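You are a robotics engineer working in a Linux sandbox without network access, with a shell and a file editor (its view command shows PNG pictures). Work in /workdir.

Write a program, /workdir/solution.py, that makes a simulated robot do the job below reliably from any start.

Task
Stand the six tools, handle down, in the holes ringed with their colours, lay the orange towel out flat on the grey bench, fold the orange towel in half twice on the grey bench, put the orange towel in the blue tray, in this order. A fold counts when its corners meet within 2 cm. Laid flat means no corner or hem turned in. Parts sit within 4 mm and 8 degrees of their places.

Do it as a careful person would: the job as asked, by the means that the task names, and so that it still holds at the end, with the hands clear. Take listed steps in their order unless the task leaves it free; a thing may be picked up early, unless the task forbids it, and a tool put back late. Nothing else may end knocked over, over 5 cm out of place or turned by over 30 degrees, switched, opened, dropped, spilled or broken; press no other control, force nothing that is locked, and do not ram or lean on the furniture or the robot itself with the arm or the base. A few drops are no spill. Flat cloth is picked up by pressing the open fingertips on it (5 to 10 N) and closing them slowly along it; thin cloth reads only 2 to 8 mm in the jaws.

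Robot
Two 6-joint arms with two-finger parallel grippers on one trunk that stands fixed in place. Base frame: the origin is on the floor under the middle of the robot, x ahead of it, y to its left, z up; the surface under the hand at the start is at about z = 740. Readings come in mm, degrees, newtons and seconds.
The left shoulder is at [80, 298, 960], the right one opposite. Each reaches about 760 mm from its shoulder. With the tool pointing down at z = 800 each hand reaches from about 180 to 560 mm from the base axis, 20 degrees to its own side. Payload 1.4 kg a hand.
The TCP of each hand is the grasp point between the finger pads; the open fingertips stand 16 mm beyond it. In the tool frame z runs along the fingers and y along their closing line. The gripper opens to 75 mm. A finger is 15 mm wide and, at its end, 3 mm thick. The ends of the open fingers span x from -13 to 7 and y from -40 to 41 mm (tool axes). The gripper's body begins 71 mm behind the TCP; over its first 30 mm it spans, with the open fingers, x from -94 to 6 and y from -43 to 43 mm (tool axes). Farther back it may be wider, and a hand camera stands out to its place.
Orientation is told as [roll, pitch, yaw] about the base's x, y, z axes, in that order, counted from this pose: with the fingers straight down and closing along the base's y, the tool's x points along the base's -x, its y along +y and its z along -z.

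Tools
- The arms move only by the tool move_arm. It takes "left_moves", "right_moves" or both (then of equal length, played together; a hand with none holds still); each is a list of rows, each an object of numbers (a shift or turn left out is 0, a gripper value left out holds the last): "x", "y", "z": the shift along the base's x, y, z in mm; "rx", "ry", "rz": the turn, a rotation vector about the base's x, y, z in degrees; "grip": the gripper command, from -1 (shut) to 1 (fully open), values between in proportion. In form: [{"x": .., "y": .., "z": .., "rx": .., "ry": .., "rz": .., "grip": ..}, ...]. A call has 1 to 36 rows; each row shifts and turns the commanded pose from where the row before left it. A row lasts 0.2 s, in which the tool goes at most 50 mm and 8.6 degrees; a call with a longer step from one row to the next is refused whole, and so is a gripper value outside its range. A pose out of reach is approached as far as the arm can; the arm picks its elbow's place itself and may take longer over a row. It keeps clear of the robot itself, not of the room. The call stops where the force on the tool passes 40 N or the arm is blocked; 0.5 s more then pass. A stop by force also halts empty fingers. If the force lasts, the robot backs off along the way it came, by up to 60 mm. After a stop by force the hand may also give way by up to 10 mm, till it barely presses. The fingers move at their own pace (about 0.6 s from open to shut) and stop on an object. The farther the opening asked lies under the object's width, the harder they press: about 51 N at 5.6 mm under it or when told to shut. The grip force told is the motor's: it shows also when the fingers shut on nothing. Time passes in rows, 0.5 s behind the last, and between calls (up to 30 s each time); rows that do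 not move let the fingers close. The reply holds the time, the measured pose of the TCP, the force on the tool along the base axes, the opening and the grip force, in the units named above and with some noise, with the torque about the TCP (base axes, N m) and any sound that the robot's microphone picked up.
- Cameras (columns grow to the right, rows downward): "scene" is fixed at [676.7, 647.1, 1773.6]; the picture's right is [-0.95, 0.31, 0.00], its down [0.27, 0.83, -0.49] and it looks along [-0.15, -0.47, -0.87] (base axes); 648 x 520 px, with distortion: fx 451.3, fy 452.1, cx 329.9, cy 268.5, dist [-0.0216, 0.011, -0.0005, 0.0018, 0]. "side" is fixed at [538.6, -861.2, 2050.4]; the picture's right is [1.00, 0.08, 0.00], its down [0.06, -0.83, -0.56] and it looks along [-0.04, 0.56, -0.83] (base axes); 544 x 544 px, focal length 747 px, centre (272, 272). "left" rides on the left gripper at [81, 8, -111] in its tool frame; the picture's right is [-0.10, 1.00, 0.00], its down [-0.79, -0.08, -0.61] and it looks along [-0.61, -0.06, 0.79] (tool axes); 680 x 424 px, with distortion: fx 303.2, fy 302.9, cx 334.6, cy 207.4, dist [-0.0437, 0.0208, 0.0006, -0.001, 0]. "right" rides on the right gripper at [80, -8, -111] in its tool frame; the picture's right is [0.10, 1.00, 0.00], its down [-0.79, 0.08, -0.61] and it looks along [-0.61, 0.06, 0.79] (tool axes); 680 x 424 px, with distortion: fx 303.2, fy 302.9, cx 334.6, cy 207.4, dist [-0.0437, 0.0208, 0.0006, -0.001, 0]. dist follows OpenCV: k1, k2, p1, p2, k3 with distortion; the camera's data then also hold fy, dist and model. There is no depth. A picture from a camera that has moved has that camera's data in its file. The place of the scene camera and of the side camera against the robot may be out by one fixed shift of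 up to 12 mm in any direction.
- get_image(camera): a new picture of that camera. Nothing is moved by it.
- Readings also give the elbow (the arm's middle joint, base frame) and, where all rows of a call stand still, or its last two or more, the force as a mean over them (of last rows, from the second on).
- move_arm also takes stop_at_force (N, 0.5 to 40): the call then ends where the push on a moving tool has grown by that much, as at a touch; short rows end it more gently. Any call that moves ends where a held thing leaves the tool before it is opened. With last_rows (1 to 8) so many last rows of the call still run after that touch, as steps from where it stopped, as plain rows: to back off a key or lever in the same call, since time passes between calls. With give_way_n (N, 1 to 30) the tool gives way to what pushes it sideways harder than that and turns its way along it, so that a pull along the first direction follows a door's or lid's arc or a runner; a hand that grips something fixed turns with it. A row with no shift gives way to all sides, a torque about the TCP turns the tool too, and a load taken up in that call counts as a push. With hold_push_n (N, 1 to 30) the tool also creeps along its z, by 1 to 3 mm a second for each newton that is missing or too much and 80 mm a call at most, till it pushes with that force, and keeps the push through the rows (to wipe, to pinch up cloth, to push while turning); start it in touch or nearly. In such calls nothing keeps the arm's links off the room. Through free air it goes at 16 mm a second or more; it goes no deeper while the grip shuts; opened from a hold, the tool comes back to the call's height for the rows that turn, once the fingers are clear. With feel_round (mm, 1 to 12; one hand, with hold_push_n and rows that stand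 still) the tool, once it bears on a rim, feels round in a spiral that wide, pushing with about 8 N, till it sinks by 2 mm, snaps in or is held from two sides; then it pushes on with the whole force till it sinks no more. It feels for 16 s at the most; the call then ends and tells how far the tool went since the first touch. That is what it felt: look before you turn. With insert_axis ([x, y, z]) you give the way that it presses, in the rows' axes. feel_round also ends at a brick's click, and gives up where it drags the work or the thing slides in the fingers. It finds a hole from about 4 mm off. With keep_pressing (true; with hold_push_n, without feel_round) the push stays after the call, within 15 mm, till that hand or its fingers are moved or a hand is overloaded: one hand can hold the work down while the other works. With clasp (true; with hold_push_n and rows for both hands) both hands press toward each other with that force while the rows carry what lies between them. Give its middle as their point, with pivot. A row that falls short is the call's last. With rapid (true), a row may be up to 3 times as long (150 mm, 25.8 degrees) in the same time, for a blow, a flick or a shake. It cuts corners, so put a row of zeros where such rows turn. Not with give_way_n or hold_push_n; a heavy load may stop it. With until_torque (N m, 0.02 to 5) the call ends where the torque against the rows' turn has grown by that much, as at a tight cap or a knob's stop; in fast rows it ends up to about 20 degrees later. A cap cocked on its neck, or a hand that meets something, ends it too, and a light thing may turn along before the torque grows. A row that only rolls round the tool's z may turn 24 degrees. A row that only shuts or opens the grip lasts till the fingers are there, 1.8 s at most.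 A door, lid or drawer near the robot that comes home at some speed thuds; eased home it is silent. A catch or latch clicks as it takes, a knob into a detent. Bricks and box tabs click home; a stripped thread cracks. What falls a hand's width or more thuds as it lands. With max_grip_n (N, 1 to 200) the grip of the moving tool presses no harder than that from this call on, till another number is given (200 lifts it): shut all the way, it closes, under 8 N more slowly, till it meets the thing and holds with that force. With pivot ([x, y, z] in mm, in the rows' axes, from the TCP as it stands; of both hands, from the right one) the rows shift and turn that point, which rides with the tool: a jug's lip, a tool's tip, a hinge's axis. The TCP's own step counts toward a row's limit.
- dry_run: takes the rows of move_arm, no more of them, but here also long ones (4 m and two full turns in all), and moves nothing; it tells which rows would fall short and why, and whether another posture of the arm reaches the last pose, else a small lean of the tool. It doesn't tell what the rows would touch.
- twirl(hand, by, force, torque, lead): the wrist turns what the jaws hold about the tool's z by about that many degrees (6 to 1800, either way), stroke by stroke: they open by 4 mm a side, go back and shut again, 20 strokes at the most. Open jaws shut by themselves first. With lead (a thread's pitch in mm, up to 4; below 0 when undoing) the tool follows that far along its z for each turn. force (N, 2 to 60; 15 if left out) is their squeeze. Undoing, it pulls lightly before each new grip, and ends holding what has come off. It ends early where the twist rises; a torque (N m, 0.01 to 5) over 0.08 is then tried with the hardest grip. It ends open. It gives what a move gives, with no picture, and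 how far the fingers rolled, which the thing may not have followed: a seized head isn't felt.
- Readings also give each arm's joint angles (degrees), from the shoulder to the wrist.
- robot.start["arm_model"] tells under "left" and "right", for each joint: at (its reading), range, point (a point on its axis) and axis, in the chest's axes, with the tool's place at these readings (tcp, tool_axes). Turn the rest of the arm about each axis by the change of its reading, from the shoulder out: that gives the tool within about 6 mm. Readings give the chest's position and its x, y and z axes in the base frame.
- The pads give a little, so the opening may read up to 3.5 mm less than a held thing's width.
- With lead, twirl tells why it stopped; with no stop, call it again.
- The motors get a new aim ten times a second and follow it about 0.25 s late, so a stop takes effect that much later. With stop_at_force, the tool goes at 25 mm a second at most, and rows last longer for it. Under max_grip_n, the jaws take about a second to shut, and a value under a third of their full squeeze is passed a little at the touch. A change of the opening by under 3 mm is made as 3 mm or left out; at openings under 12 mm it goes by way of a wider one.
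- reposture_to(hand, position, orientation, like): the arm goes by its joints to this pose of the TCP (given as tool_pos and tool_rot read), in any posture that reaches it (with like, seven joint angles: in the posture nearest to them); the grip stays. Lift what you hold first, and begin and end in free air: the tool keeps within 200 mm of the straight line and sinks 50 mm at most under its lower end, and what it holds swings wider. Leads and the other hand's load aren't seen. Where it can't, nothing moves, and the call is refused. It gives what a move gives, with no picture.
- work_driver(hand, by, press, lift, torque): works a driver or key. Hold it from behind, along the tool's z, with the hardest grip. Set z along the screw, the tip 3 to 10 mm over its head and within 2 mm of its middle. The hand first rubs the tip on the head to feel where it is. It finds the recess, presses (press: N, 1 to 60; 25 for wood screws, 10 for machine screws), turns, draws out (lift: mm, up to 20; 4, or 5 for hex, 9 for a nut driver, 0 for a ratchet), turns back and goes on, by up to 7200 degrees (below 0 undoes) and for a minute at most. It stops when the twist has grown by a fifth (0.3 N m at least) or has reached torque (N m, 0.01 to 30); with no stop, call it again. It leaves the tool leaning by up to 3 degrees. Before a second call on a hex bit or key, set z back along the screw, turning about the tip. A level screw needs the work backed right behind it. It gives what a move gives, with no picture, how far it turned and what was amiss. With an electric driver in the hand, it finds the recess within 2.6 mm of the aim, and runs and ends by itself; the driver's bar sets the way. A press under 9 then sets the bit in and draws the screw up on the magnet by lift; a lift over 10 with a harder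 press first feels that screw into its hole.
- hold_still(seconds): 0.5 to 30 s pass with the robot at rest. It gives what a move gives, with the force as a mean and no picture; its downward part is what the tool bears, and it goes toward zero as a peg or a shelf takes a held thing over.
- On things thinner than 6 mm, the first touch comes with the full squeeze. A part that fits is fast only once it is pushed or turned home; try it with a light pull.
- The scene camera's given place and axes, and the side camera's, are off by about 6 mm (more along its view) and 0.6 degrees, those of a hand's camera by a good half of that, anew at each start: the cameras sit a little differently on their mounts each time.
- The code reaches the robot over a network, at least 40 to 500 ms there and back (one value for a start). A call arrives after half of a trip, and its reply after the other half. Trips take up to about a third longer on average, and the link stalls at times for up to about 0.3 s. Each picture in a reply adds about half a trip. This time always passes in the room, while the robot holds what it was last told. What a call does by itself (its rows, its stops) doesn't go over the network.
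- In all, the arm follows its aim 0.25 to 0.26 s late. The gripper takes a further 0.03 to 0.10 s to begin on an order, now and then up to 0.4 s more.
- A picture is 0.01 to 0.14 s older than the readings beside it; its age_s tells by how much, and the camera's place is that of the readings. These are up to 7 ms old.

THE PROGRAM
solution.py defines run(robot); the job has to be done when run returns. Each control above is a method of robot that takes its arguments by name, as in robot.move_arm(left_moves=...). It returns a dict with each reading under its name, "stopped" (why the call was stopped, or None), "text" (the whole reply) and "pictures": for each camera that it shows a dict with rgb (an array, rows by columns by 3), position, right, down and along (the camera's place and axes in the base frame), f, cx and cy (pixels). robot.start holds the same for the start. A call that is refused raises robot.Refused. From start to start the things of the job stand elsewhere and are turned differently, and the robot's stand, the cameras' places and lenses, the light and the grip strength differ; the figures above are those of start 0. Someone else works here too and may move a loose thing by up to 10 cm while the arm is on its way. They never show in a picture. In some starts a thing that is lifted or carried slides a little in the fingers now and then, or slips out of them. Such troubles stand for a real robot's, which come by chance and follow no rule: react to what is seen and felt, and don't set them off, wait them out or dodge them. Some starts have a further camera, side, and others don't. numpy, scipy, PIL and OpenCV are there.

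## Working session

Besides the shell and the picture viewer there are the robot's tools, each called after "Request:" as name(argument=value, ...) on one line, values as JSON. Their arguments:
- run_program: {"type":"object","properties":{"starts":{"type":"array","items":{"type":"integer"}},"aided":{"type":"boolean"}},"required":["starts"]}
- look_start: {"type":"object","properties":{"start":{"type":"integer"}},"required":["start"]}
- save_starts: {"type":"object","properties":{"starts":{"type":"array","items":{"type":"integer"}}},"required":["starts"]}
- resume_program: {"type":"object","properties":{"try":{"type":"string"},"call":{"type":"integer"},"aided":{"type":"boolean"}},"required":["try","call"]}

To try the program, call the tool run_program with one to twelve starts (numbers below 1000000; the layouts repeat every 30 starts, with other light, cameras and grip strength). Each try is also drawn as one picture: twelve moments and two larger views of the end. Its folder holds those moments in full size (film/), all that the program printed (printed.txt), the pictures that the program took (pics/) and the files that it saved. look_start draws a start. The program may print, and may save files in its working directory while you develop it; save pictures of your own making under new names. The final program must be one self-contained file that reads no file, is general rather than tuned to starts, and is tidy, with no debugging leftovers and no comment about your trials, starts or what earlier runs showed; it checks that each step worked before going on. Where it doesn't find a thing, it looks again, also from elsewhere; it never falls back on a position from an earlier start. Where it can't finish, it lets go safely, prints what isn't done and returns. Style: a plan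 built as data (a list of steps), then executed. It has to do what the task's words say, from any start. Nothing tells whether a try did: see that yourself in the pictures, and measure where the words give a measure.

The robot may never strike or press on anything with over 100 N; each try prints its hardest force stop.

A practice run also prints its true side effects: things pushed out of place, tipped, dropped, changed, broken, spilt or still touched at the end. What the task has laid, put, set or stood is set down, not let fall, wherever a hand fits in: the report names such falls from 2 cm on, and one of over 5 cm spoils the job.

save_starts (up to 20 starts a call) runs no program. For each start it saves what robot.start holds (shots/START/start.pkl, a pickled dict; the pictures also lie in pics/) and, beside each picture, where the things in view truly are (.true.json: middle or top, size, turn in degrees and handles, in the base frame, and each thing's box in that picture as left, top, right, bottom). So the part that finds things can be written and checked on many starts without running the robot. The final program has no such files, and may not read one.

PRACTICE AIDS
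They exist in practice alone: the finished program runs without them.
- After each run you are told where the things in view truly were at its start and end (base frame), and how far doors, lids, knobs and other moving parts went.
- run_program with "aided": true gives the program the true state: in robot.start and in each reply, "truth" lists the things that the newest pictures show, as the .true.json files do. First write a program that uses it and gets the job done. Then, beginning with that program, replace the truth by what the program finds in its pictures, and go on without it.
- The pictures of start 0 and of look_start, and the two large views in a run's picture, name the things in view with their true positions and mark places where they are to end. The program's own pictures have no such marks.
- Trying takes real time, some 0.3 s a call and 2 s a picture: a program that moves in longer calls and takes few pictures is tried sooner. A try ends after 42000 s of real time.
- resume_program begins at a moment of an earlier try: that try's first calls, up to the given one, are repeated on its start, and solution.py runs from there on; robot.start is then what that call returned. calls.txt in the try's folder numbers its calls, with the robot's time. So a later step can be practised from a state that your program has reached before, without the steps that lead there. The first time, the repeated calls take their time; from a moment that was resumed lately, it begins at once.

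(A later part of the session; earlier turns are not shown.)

View /workdir/dev/m.png

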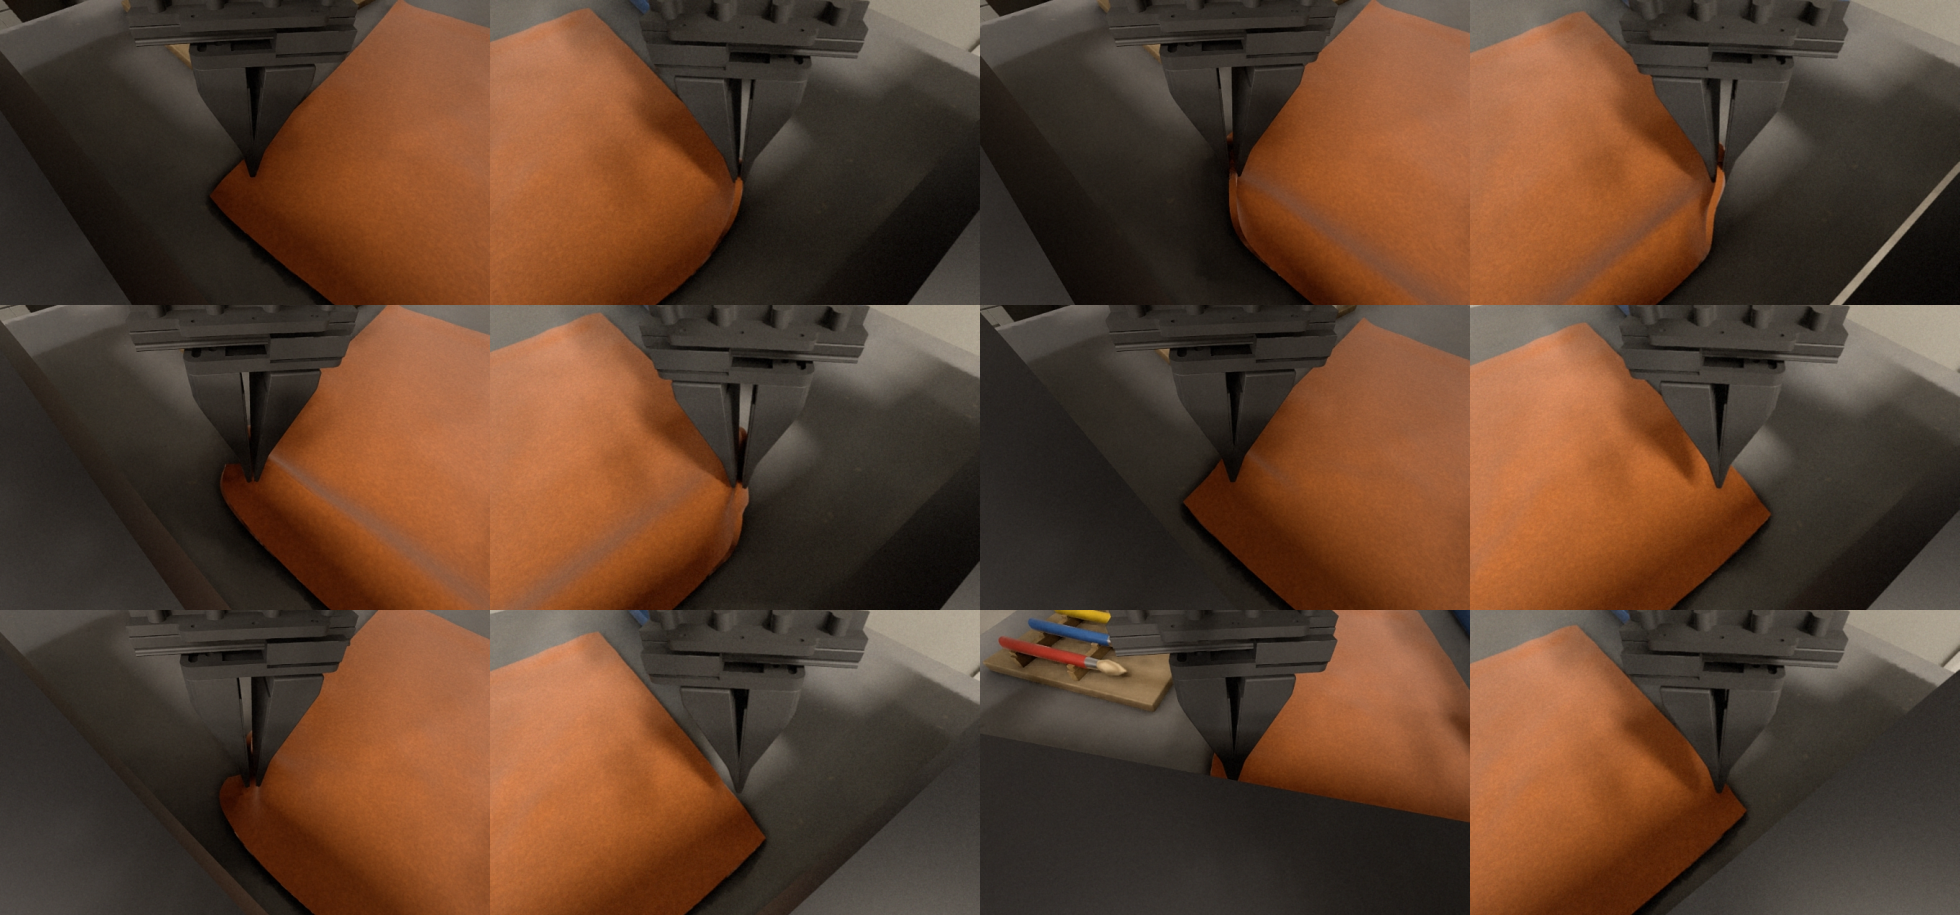

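```bash
cd /workdir; ls; ls dev dev/src runs; wc -l dev/src/*.py; cat dev/src/00*.py dev/src/10_geometry.py dev/src/20_views.py
```

```text
dev
pics
runs
shots
solution.py
start0
dev:
G.pkl
a1.py
a2.py
a3.py
a4.py
a5.py
a6.py
a7.py
a8.py
a9.py
b1.py
b2.py
b3.py
b4.py
b5.py
b6.py
b7.py
b8.py
build.sh
c1.py
c2.py
c3.py
c4.py
devlib.py
ed.py
env.py
fits.pkl
kin0.py
lay.py
m.png
m1.png
m2.png
mont.py
show.py
src
t1.py
t2.py
t3.py
t4.py
t5.py
vis0.py

dev/src:
10_geometry.py
20_views.py
30_board.py
40_arms.py
50_survey.py
60_tools.py
65_reach.py
70_cloth.py

runs:
002_start0
003_start0
004_start0
004_start2
004_start7
005_start1
006_start1
007_start1
008_start0
008_start1
008_start2
008_start3
008_start4
008_start9
009_start5
009_start6
009_start7
009_start9
010_start8
010_start9
011_start6
012_start6
013_start6
014_start6
015_start6
016_start6
017_start6
018_start6
019_start6
020_start6
021_start6
  148 dev/src/10_geometry.py
  112 dev/src/20_views.py
  206 dev/src/30_board.py
  248 dev/src/40_arms.py
  277 dev/src/50_survey.py
  361 dev/src/60_tools.py
   89 dev/src/65_reach.py
   33 dev/src/70_cloth.py
 1474 total
from functools import lru_cache

import cv2
import numpy as np
from scipy.ndimage import gaussian_filter1d
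from scipy.optimize import least_squares, linear_sum_assignment
from scipy.spatial.distance import cdist
from scipy.spatial.transform import Rotation

# Lengths are in mm and angles in degrees.

BENCH = 740.0
UP = np.array([0.0, 0.0, 1.0])


class Failure(Exception):
    """A step could not be done."""


# ---------------------------------------------------------------- geometry

def unit(v):
    v = np.asarray(v, float)
    return v / (np.linalg.norm(v, axis=-1, keepdims=True) + 1e-12)


def length(v):
    return np.linalg.norm(v, axis=-1)


def turn(vector):
    return cv2.Rodrigues(np.radians(np.asarray(vector, float)))[0]


def turn_of(R):
    return Rotation.from_matrix(R).as_rotvec(degrees=True)


def rx(a):
    return turn([a, 0, 0])


def ry(a):
    return turn([0, a, 0])


def rz(a):
    return turn([0, 0, a])


def heading(v):
    return np.degrees(np.arctan2(v[1], v[0]))


def along(a):
    return np.array([np.cos(np.radians(a)), np.sin(np.radians(a)), 0.0])


def wrap(a, period=360.0):
    return (a + period / 2) % period - period / 2


def at_height(p, z):
    return np.array([p[0], p[1], z], float)


def hand_axes(yaw, lean=0.0, roll=0.0):
    """Tool axes with the fingers down, leaning toward the heading yaw and rolled to its left."""
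    return rz(yaw) @ rx(roll) @ ry(180 - lean)


def nudged(pose, x):
    """A pose shifted by x[:3] and turned about its own origin by x[3:6]."""
    return pose[0] + x[:3], turn(x[3:6]) @ pose[1]


def chain(a, b):
    """The pose b, given in the frame a, as seen from outside that frame."""
    return a[0] + a[1] @ b[0], a[1] @ b[1]


def undo(pose):
    return -pose[1].T @ pose[0], pose[1].T


def raised(pose, height):
    return pose[0] + height * UP, pose[1]


def swing_onto(a, b):
    """The least turn that takes the direction a to b."""
    return turn(unit(np.cross(a, b)) * np.degrees(np.arctan2(length(np.cross(a, b)), np.dot(a, b))))


# ---------------------------------------------------------------- arm kinematics
# Joints, counted alike on both sides: swing, shoulder, elbow, wrist pitch, wrist yaw, wrist roll.

SIDES = {'left': 1, 'right': -1}
UPPER_ARM, FOREARM, WRIST_LINK, SHOULDER_OUT, ELBOW_BEND = 264.0, 252.2, 74.0, 20.0, 13.76
WRIST_TO_TCP = np.array([43.97, 0.0, 166.3])


def arm_base(side):
    return np.array([60.0, 300.0 * side, 960.0])


def arm_chain(side, q):
    """Shoulder, elbow, wrist pitch joint, wrist centre, and the tool's axes."""
    pitch = q[1] + q[2] + q[3]
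    a = np.radians([90, q[1], q[1] + q[2] - ELBOW_BEND, pitch])
    links = np.array([SHOULDER_OUT, UPPER_ARM, FOREARM, WRIST_LINK])
    points = arm_base(side) + np.outer(np.cumsum(links * np.sin(a)), along(q[0])) + np.outer(np.cumsum(links * np.cos(a)), UP)
    return points, rz(q[0]) @ ry(pitch) @ rx(q[4]) @ rz(q[5])


def forward(side, q):
    points, R = arm_chain(side, q)
    return points[3] + R @ WRIST_TO_TCP, R


def inverse(side, p, R):
    w = p - R @ WRIST_TO_TCP - arm_base(side)
    swing = heading(w)
    M = rz(-swing) @ R
    pitch = np.degrees(np.arctan2(M[0, 2], M[2, 2])) % 360
    yaw = np.degrees(np.arcsin(np.clip(-M[1, 2], -1, 1)))
    roll = np.degrees(np.arctan2(M[1, 0], M[1, 1]))
    out = np.hypot(w[0], w[1]) - SHOULDER_OUT - WRIST_LINK * np.sin(np.radians(pitch))
    up = w[2] - WRIST_LINK * np.cos(np.radians(pitch))
    bend = np.arccos(np.clip((out ** 2 + up ** 2 - UPPER_ARM ** 2 - FOREARM ** 2) / (2 * UPPER_ARM * FOREARM), -1, 1))
    shoulder = np.degrees(np.arctan2(out, up) - np.arctan2(FOREARM * np.sin(bend), UPPER_ARM + FOREARM * np.cos(bend)))
    elbow = np.degrees(bend) + ELBOW_BEND
    return np.array([swing, shoulder, elbow, pitch - shoulder - elbow, yaw, roll])


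def slack(q):
    """Degrees left to the nearest joint limit, or to a nearly stretched elbow."""
    return min(q[1] + 60, 112 - q[1], q[2] - 24, 170 - q[2], 88 - abs(q[3]), 88 - abs(q[4]), 118 - abs(q[5]))


def jacobian(side, q):
    """Shift (mm) and turn (degrees) of the tool for one degree at each joint."""
    points, R = arm_chain(side, q)
    tcp = points[3] + R @ WRIST_TO_TCP
    across = along(q[0] + 90)
    axes = np.array([UP, across, across, across, R @ rz(-q[5])[:, 0], R[:, 2]])
    pivots = np.array([arm_base(side), *points, points[3]])
    return np.vstack([np.radians(np.cross(axes, tcp - pivots)).T, axes.T])


# ---------------------------------------------------------------- pictures

def camera_pose(picture):
    u, _, v = np.linalg.svd(np.column_stack([picture['right'], picture['down'], picture['along']]))
    return np.array(picture['position'], float), u @ v


def sample(image, uv):
    """Image values at pixel places; whole numbers are the pixels' corners."""
    uv = np.clip(uv, -1e4, 1e4).astype(np.float32) - 0.5
    return cv2.remap(image, uv[..., 0], uv[..., 1], cv2.INTER_LINEAR)


class View:
    """A picture, with the best known pose of its camera."""

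    def __init__(self, name, picture, pose):
        self.name, self.rgb, self.pose = name, picture['rgb'], pose
        self.focal = np.array([picture['f'], picture.get('fy', picture['f'])])
        self.centre = np.array([picture['cx'], picture['cy']])
        self.dist = np.array(picture.get('dist', np.zeros(5)), float)
        self.lab = cv2.cvtColor(self.rgb.astype(np.float32) / 255, cv2.COLOR_RGB2Lab)
        self.free = np.ones(self.rgb.shape[:2], np.float32)

    def project(self, points, pose=None):
        C, R = pose or self.pose
        local = (np.asarray(points, float) - C) @ R
        depth = np.maximum(local[..., 2], 1e-3)
        x, y = local[..., 0] / depth, local[..., 1] / depth
        k1, k2, p1, p2, k3 = self.dist
        r2 = np.minimum(x * x + y * y, 4)
        s = 1 + r2 * (k1 + r2 * (k2 + r2 * k3))
        bent = np.stack([x * s + 2 * p1 * x * y + p2 * (r2 + 2 * x * x), y * s + p1 * (r2 + 2 * y * y) + 2 * p2 * x * y], -1)
        return bent * self.focal + self.centre

    def rays(self, uv):
        uv = np.asarray(uv, float)
        xy = cv2.undistortPoints(((uv - self.centre) / self.focal).reshape(-1, 1, 2), np.eye(3), self.dist).reshape(uv.shape)
        return unit(np.concatenate([xy, np.ones_like(xy[..., :1])], -1)) @ self.pose[1].T

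    def on_level(self, uv, z):
        d = self.rays(uv)
        return self.pose[0] + d * (z - self.pose[0][2]) / np.minimum(d[..., 2:], -1e-3)

    def hide(self, parts):
        """Marks what lies behind these convex parts as not to be read."""
        for part in parts:
            if ((part - self.pose[0]) @ self.pose[1][:, 2]).min() > 5:
                cv2.fillConvexPoly(self.free, cv2.convexHull(np.round(np.clip(self.project(part), -4000, 4000)).astype(np.int32)), 0)

    def sees(self, points, pose=None):
        return sample(self.free, self.project(points, pose)[None])[0] > 0.99

    def edges(self, points, tangents, reach, pose=None, signs=None):
        """Seeks the picture's edge across each model edge; signs give the expected Lab step along the normal."""
        uv = self.project(points, pose)
        tangent = unit(self.project(points + 0.5 * tangents, pose) - uv)
        normal = tangent[:, ::-1] * [1, -1]
        s = np.arange(-reach - 2, reach + 2.01, 0.5)
        lines = uv[:, None] + s[:, None] * normal[:, None]
        profile = sum(sample(self.lab, lines + k * tangent[:, None]) for k in (-1, 0, 1)) / 3
        slope = 2 * gaussian_filter1d(profile, 1.4, axis=1, order=1)
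        strength = length(slope * [0.6, 1, 1]) if signs is None else np.einsum('nsc,nc->ns', slope, signs)
        usable = sample(self.free, lines) > 0.99
        usable[:, 3:-3] &= usable[:, :-6] & usable[:, 6:]
        peaks = (strength[:, 1:-1] >= strength[:, :-2]) & (strength[:, 1:-1] >= strength[:, 2:]) & usable[:, 1:-1]
        merit = np.where(peaks, strength[:, 1:-1] * np.exp(-0.5 * (s[1:-1] / reach) ** 2), 0)[:, 3:-3]
        i, k = np.arange(len(uv)), merit.argmax(1) + 4
        a, b, c = strength[i, k - 1], strength[i, k], strength[i, k + 1]
        shift = s[k] + 0.25 * (a - c) / np.minimum(a - 2 * b + c, -1e-6)
        found = (merit.max(1) > 0) & (b > 1.5) & usable[:, len(s) // 2]
        return uv + shift[:, None] * normal, normal, found


class Plan:
    """A level grid of square cells on which pictures are laid out as seen from above."""

    def __init__(self, low, high, cell):
        self.low, self.cell = np.array(low[:2], float), cell
        self.shape = tuple(np.ceil((np.array(high[:2]) - self.low) / cell).astype(int) + 1)
        self.xy = self.low + cell * np.stack(np.indices(self.shape), -1)

    def lay(self, view, image, z):
        return sample(image, view.project(np.dstack([self.xy, np.full(self.shape, z)])))

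    def index(self, points):
        return (np.asarray(points, float)[..., :2] - self.low) / self.cell

    def read(self, grid, points):
        ij = self.index(points)
        return sample(grid.astype(np.float32), ij[..., ::-1].reshape(-1, ij.shape[-2] if ij.ndim > 1 else 1, 2) + 0.5).reshape(ij.shape[:-1])

    def fill(self, polygon):
        grid = np.zeros(self.shape, np.uint8)
        cv2.fillPoly(grid, [np.round(self.index(polygon)[:, ::-1] * 16).astype(np.int32)], 1, shift=4)
        return grid > 0


# Hue, its tolerance, and the least saturation of each colour.
HUES = {'red': (2, 10, 0.45), 'yellow': (47, 8, 0.62), 'green': (135, 40, 0.3), 'blue': (212, 22, 0.35),
        'purple': (275, 32, 0.28), 'orange': (20, 11, 0.5)}


def colour_mask(view, colour):
    hsv = cv2.cvtColor(cv2.GaussianBlur(view.rgb, (0, 0), 0.7).astype(np.float32) / 255, cv2.COLOR_RGB2HSV)
    if colour == 'black':
        level = np.percentile(hsv[..., 2], 70)
        return (hsv[..., 2] < 0.42 * level) * (hsv[..., 1] * hsv[..., 2] < 0.09) * view.free
    hue, tolerance, saturation = HUES[colour]
    return ((abs(wrap(hsv[..., 0] - hue)) < tolerance) & (hsv[..., 1] > saturation) & (hsv[..., 2] > 0.1)) * view.freecat: 'dev/src/00*.py': No such file or directory
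```

```bash
cd /workdir; cat dev/src/40_arms.py
```

```text
# ---------------------------------------------------------------- arms

FULL_OPENING = 75.0
FINGERTIPS = np.array([[5.8, -39.0, 13.5], [5.8, 39.0, 13.5]])
# How far the command must lead each joint before it moves, upward and downward in angle.
FRICTION = np.array([[0.3, 1.5, 0.85, 1.3, 1.1, 0.85], [-0.3, -1.45, -1.35, -1.3, -1.1, -0.85]])
GEAR_PLAY = np.array([0.25, 0.0, 0.0, 0.0, 0.1, 0.1])
STIFFNESS = np.array([80.0, 80.0, 80.0, 10.0, 10.0, 10.0])  # N m for one radian
WRIST_LEAD = np.array([0.0, 0.0, 0.0, 0.6, 0.6, 0.6])  # rows by which the slow wrist is led
# Spread of an arm's errors: six joint offsets, the camera's shift and turn, the wrist's sag.
ARM_ERROR_SPREAD = np.array([1.0, 1.0, 1.2, 2.0, 2.0, 2.0, 3.5, 3.5, 3.5, 0.35, 0.35, 0.35, 0.4])

# Cuts through a finger: tool z, the x of its slanting edge, its thickness.
FINGER_CUTS = ((16, -7, 3), (-10, -29, 9), (-32, -49, 15), (-42, -65, 19), (-55, -95, 24), (-70, -97, 27))


def box_corners(low, high):
    return np.array([[x, y, z] for x in (low[0], high[0]) for y in (low[1], high[1]) for z in (low[2], high[2])], float)


def gripper_parts(opening):
    """Convex parts of the hand, each by its corners in the tool's frame."""
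    parts = [box_corners((-94, -43, -101), (6, 43, -71)), box_corners((-80, -35, -200), (-8, 35, -101)), box_corners((72, -20, -134), (96, 20, -109))]
    for side in (-1, 1):
        cuts = [[(x, side * (opening / 2 + y), z) for x in (7, edge) for y in (0, thickness)] for z, edge, thickness in FINGER_CUTS]
        parts += [np.array(a + b, float) for a, b in zip(cuts, cuts[1:])]
    return parts


@lru_cache(maxsize=None)
def gripper_points(opening, count=5):
    """Points all over the hand, in the tool's frame."""
    pairs = [(a, b) for part in gripper_parts(opening) for k, a in enumerate(part) for b in part[k + 1:]]
    return np.unique(np.round([a + s * (b - a) for a, b in pairs for s in np.linspace(0, 1, count)]), axis=0)


def body_of(side, pose, opening):
    """Centres and radii of balls that cover the hand and its arm."""
    q = inverse(side, *pose)
    (shoulder, elbow, pitch, wrist), _ = arm_chain(side, q)
    crook = elbow + rz(q[0]) @ ry(q[1] + q[2]) @ [-60, 0, 0]
    motor = wrist + rz(q[0]) @ ry(q[1:4].sum()) @ [-66, 0, 0]
    links = [(shoulder + elbow) / 2, elbow, *np.linspace(crook, pitch, 5), wrist, motor]
    hand = pose[0] + gripper_points(5 * round(opening / 5), 3) @ pose[1].T
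    return np.vstack([links, hand]), np.append([35, 45, 40, 36, 36, 38, 50, 42, 46], np.zeros(len(hand)))


class Arm:
    """One arm: what it reads, what it was told, and its calibration."""

    def __init__(self, name, start):
        self.name, self.side = name, SIDES[name]
        self.errors = np.zeros(len(ARM_ERROR_SPREAD))
        self.q, self.way = None, np.zeros(6)
        self.read(start)
        self.aim = self.q.copy()
        p, R = forward(self.side, self.q)
        C, axes = camera_pose(start['pictures'][name])
        self.given_mount = R.T @ (C - p), R.T @ axes

    def read(self, reply):
        R = Rotation.from_euler('xyz', reply[self.name + '_tool_rot'], degrees=True).as_matrix() @ hand_axes(0)
        self.note(inverse(self.side, np.array(reply[self.name + '_tool_pos']), R))
        self.width = reply[self.name + '_gripper_width']
        self.force = np.array(reply.get(self.name + '_mean force', reply[self.name + '_ft_force']))

    def read_picture(self, picture):
        C, axes = camera_pose(picture)
        R = axes @ self.given_mount[1].T
        self.note(inverse(self.side, C - R @ self.given_mount[0], R))

    def note(self, q):
        if self.q is not None:
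            self.way = np.clip(self.way + (q - self.q) / np.maximum(GEAR_PLAY, 0.2), -1, 1)
        self.q = q

    def true_joints(self, q, way=0.0, errors=None):
        errors = self.errors if errors is None else errors
        reach = UPPER_ARM * np.sin(np.radians(q[1])) + FOREARM * np.sin(np.radians(q[1] + q[2] - ELBOW_BEND))
        sag = np.array([0, 0.0013 * (reach - 300), 0, (0.9 + errors[12]) * np.sin(np.radians(q[1:4].sum())), 0, 0])
        return q + errors[:6] + sag - GEAR_PLAY * way

    def joints_for(self, pose):
        q = inverse(self.side, *pose)
        return 2 * q - self.true_joints(q)

    def slack(self, pose):
        q = self.joints_for(pose)
        return slack(q) if q[2] > ELBOW_BEND + 3 else q[2] - 24 - length(forward(self.side, self.true_joints(q))[0] - pose[0]) / 3

    @property
    def pose(self):
        return forward(self.side, self.true_joints(self.q, self.way))

    def mount(self, errors=None):
        return nudged(self.given_mount, (self.errors if errors is None else errors)[6:12])

    def camera(self, pose=None, errors=None):
        (p, R), (C, axes) = pose or self.pose, self.mount(errors)
        return p + R @ C, R @ axes

    def tool_for(self, camera):
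        C, axes = self.mount()
        R = camera[1] @ axes.T
        return camera[0] - R @ C, R

    def hide_gripper(self, view):
        """Marks the fingers and the gripper's body as not to be read in this hand's picture."""
        half = self.width / 2
        parts = [[(x, y, z) for x, z in ((9, -69), (-90, -69), (9, -90)) for y in (-60, 60)]]
        for s in (-1, 1):
            parts.append([(x, s * (half + y), z) for x, z, thick in ((8, 17, 4), (-5, 17, 4), (8, -8, 7), (-22, -8, 7)) for y in (-0.5, thick)])
            parts.append([(x, s * (half + y), z) for x, z, thick in ((8, -8, 7), (-22, -8, 7), (9, -50, 19), (9, -70, 21), (-72, -70, 21))
                          for y in (-0.5, thick)])
        for part in parts:
            hull = cv2.convexHull(np.round(view.project(part, self.mount())).astype(np.int32))
            cv2.fillConvexPoly(view.free, hull, 0)
        view.free = cv2.erode(view.free, np.ones((3, 3)))

    def lean_for(self, q, force):
        """How far the command must lie beyond the joints for the tool to push with this force."""
        return np.degrees(np.degrees(jacobian(self.side, q)[:3].T @ force / 1000) / STIFFNESS)

    def aims(self, track):
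        """Commands, one for each row, that take the joints along a track in spite of their friction."""
        where, lead, out = self.q.copy(), np.clip(self.aim - self.q, FRICTION[1], FRICTION[0]), []
        for k, q in enumerate(track):
            step = q - where
            moves = abs(step) > 0.12
            lead = np.where(moves, np.where(step > 0, FRICTION[0], FRICTION[1]), lead)
            where = np.where(moves, q, where)
            out.append(where + lead + WRIST_LEAD * (track[min(k + 1, len(track) - 1)] - q))
        return out


def pose_between(a, b, share):
    return a[0] + share * (b[0] - a[0]), turn(share * turn_of(b[1] @ a[1].T)) @ a[1]


class Rig:
    """Both arms and all cameras."""

    def __init__(self, robot):
        self.robot = robot
        self.arms = {name: Arm(name, robot.start) for name in SIDES}
        self.left, self.right = self.arms['left'], self.arms['right']
        self.fixed = {name: camera_pose(p) for name, p in robot.start['pictures'].items() if name not in SIDES}
        self.stopped = None

    def other(self, arm):
        return self.right if arm is self.left else self.left

    def look(self, name):
        picture = self.robot.get_image(camera=name)['pictures'][name]
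        if name in self.fixed:
            return View(name, picture, self.fixed[name])
        arm = self.arms[name]
        arm.read_picture(picture)
        view = View(name, picture, arm.camera())
        view.joints = arm.q, arm.way
        arm.hide_gripper(view)
        return view

    def play(self, aims, grips=None, rest=0, **options):
        """Sends joint commands, a list for each arm, as rows; grips lists an opening (mm) or None for each of them."""
        grips = grips or {}
        rows = {arm: [] for arm in aims}
        last = {arm: forward(arm.side, arm.aim) for arm in aims}
        for k in range(len(next(iter(aims.values())))):
            poses = {arm: forward(arm.side, aims[arm][k]) for arm in aims}
            steps = {arm: np.append(poses[arm][0] - last[arm][0], turn_of(poses[arm][1] @ last[arm][1].T)) for arm in aims}
            parts = 1 + int(max(max(length(s[:3]) / 49, length(s[3:]) / 8.5) for s in steps.values()))
            for arm in aims:
                row = dict(zip(('x', 'y', 'z', 'rx', 'ry', 'rz'), (steps[arm] / parts).tolist()))
                if arm in grips and grips[arm][k] is not None:
                    row['grip'] = float(np.clip(2 * grips[arm][k] / FULL_OPENING - 1, -1, 1))
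                rows[arm] += [row] * parts
            last = poses
        count = len(next(iter(rows.values()))) + rest
        for first in range(0, count, 36):
            reply = self.robot.move_arm(**{arm.name + '_moves': (rows[arm] + [{}] * rest)[first:first + 36] for arm in aims}, **options)
            self.take(reply)
            if self.stopped:
                break
        for arm in aims:
            arm.aim = arm.q.copy() if self.stopped else aims[arm][-1]
        return not self.stopped

    def take(self, reply):
        self.stopped = reply['stopped']
        for arm in self.arms.values():
            arm.read(reply)

    def tracks(self, paths, speed, straight=True):
        """Joint tracks, row by row, through the waypoints of each arm; all arms pass their waypoints together."""
        last = {arm: arm.pose for arm in paths}
        tracks = {arm: [] for arm in paths}
        for k in range(len(next(iter(paths.values())))):
            ends = {arm: (arm.joints_for(last[arm]), arm.joints_for(paths[arm][k])) for arm in paths}
            need = max(max(length(paths[arm][k][0] - last[arm][0]) / (0.2 * speed), length(turn_of(paths[arm][k][1] @ last[arm][1].T)) / 6.5,
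                           abs(ends[arm][1] - ends[arm][0]).max() / 7) for arm in paths)
            shares = np.linspace(0, 1, int(np.ceil(need + 1e-6)) + 1)[1:]
            for arm in paths:
                a, b = ends[arm]
                tracks[arm] += [arm.joints_for(pose_between(last[arm], paths[arm][k], s)) if straight else a + s * (b - a) for s in shares]
                last[arm] = paths[arm][k]
        return tracks

    def move(self, paths, speed=160.0, straight=True, openings=None, rest=1, push=None):
        """Moves the arms through their waypoints, setting the openings at the outset and pushing as told all along."""
        aims = {}
        for arm, track in self.tracks(paths, speed, straight).items():
            track = [np.clip(q, [-170, -80, 20, -86, -86, -116], [170, 115, 172, 86, 86, 116]) for q in track]
            aims[arm] = [a + (0 if push is None else arm.lean_for(q, push)) for a, q in zip(arm.aims(track), track)]
        grips = {arm: [opening] * len(aims[arm]) for arm, opening in (openings or {}).items()}
        return self.play(aims, grips, rest)

    def grip(self, arms, openings, rest=0, **options):
        """Takes the fingers through a list of openings, one for each row, with the arms at rest."""
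        return self.play({arm: [arm.aim] * len(openings) for arm in arms}, {arm: openings for arm in arms}, rest, **options)

    def settle(self, goals, tolerance=1.5, point=np.zeros(3), weights=(1, 1, 1), tries=5, swing=True):
        """Works the joints free of their friction until a point of each tool is at its goal; tells the largest miss."""
        for attempt in range(tries + 1):
            aims, worst = {}, 0.0
            for arm, goal in goals.items():
                p, R = arm.pose
                miss = np.append((goal[0] + goal[1] @ point - p - R @ point) * weights, turn_of(goal[1] @ R.T))
                worst = max(worst, length(miss[:3]))
                if length(miss[:3]) < tolerance and length(miss[3:]) < 1.5 + tolerance / 2:
                    continue
                J = jacobian(arm.side, arm.q)
                J[:3] = (J[:3] + np.radians(np.cross(J[3:].T, R @ point)).T) * np.array(weights)[:, None]
                free, scale = np.array([swing] + [True] * 5), np.array([1, 1, 1, 0.6, 0.6, 0.6])
                for _ in range(2):
                    A = J * scale[:, None] * free
                    step = np.linalg.solve(A.T @ A + np.diag([0.6, 0.6, 0.6, 0.05, 0.05, 0.02]), A.T @ (miss * scale))
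                    free = abs(step) > [0.12, 0.15, 0.15, 0.05, 0.05, 0.3]
                lead = arm.aim - arm.q
                needed = np.where(step > 0, FRICTION[0], FRICTION[1]) * 0.9
                needed = np.where(lead / needed > 0.75, lead, needed)
                aims[arm] = [arm.q + np.where(free, step + needed, 0.6 * lead)]
            if not aims or attempt == tries:
                break
            self.play(aims, rest=2)
        return worst
```

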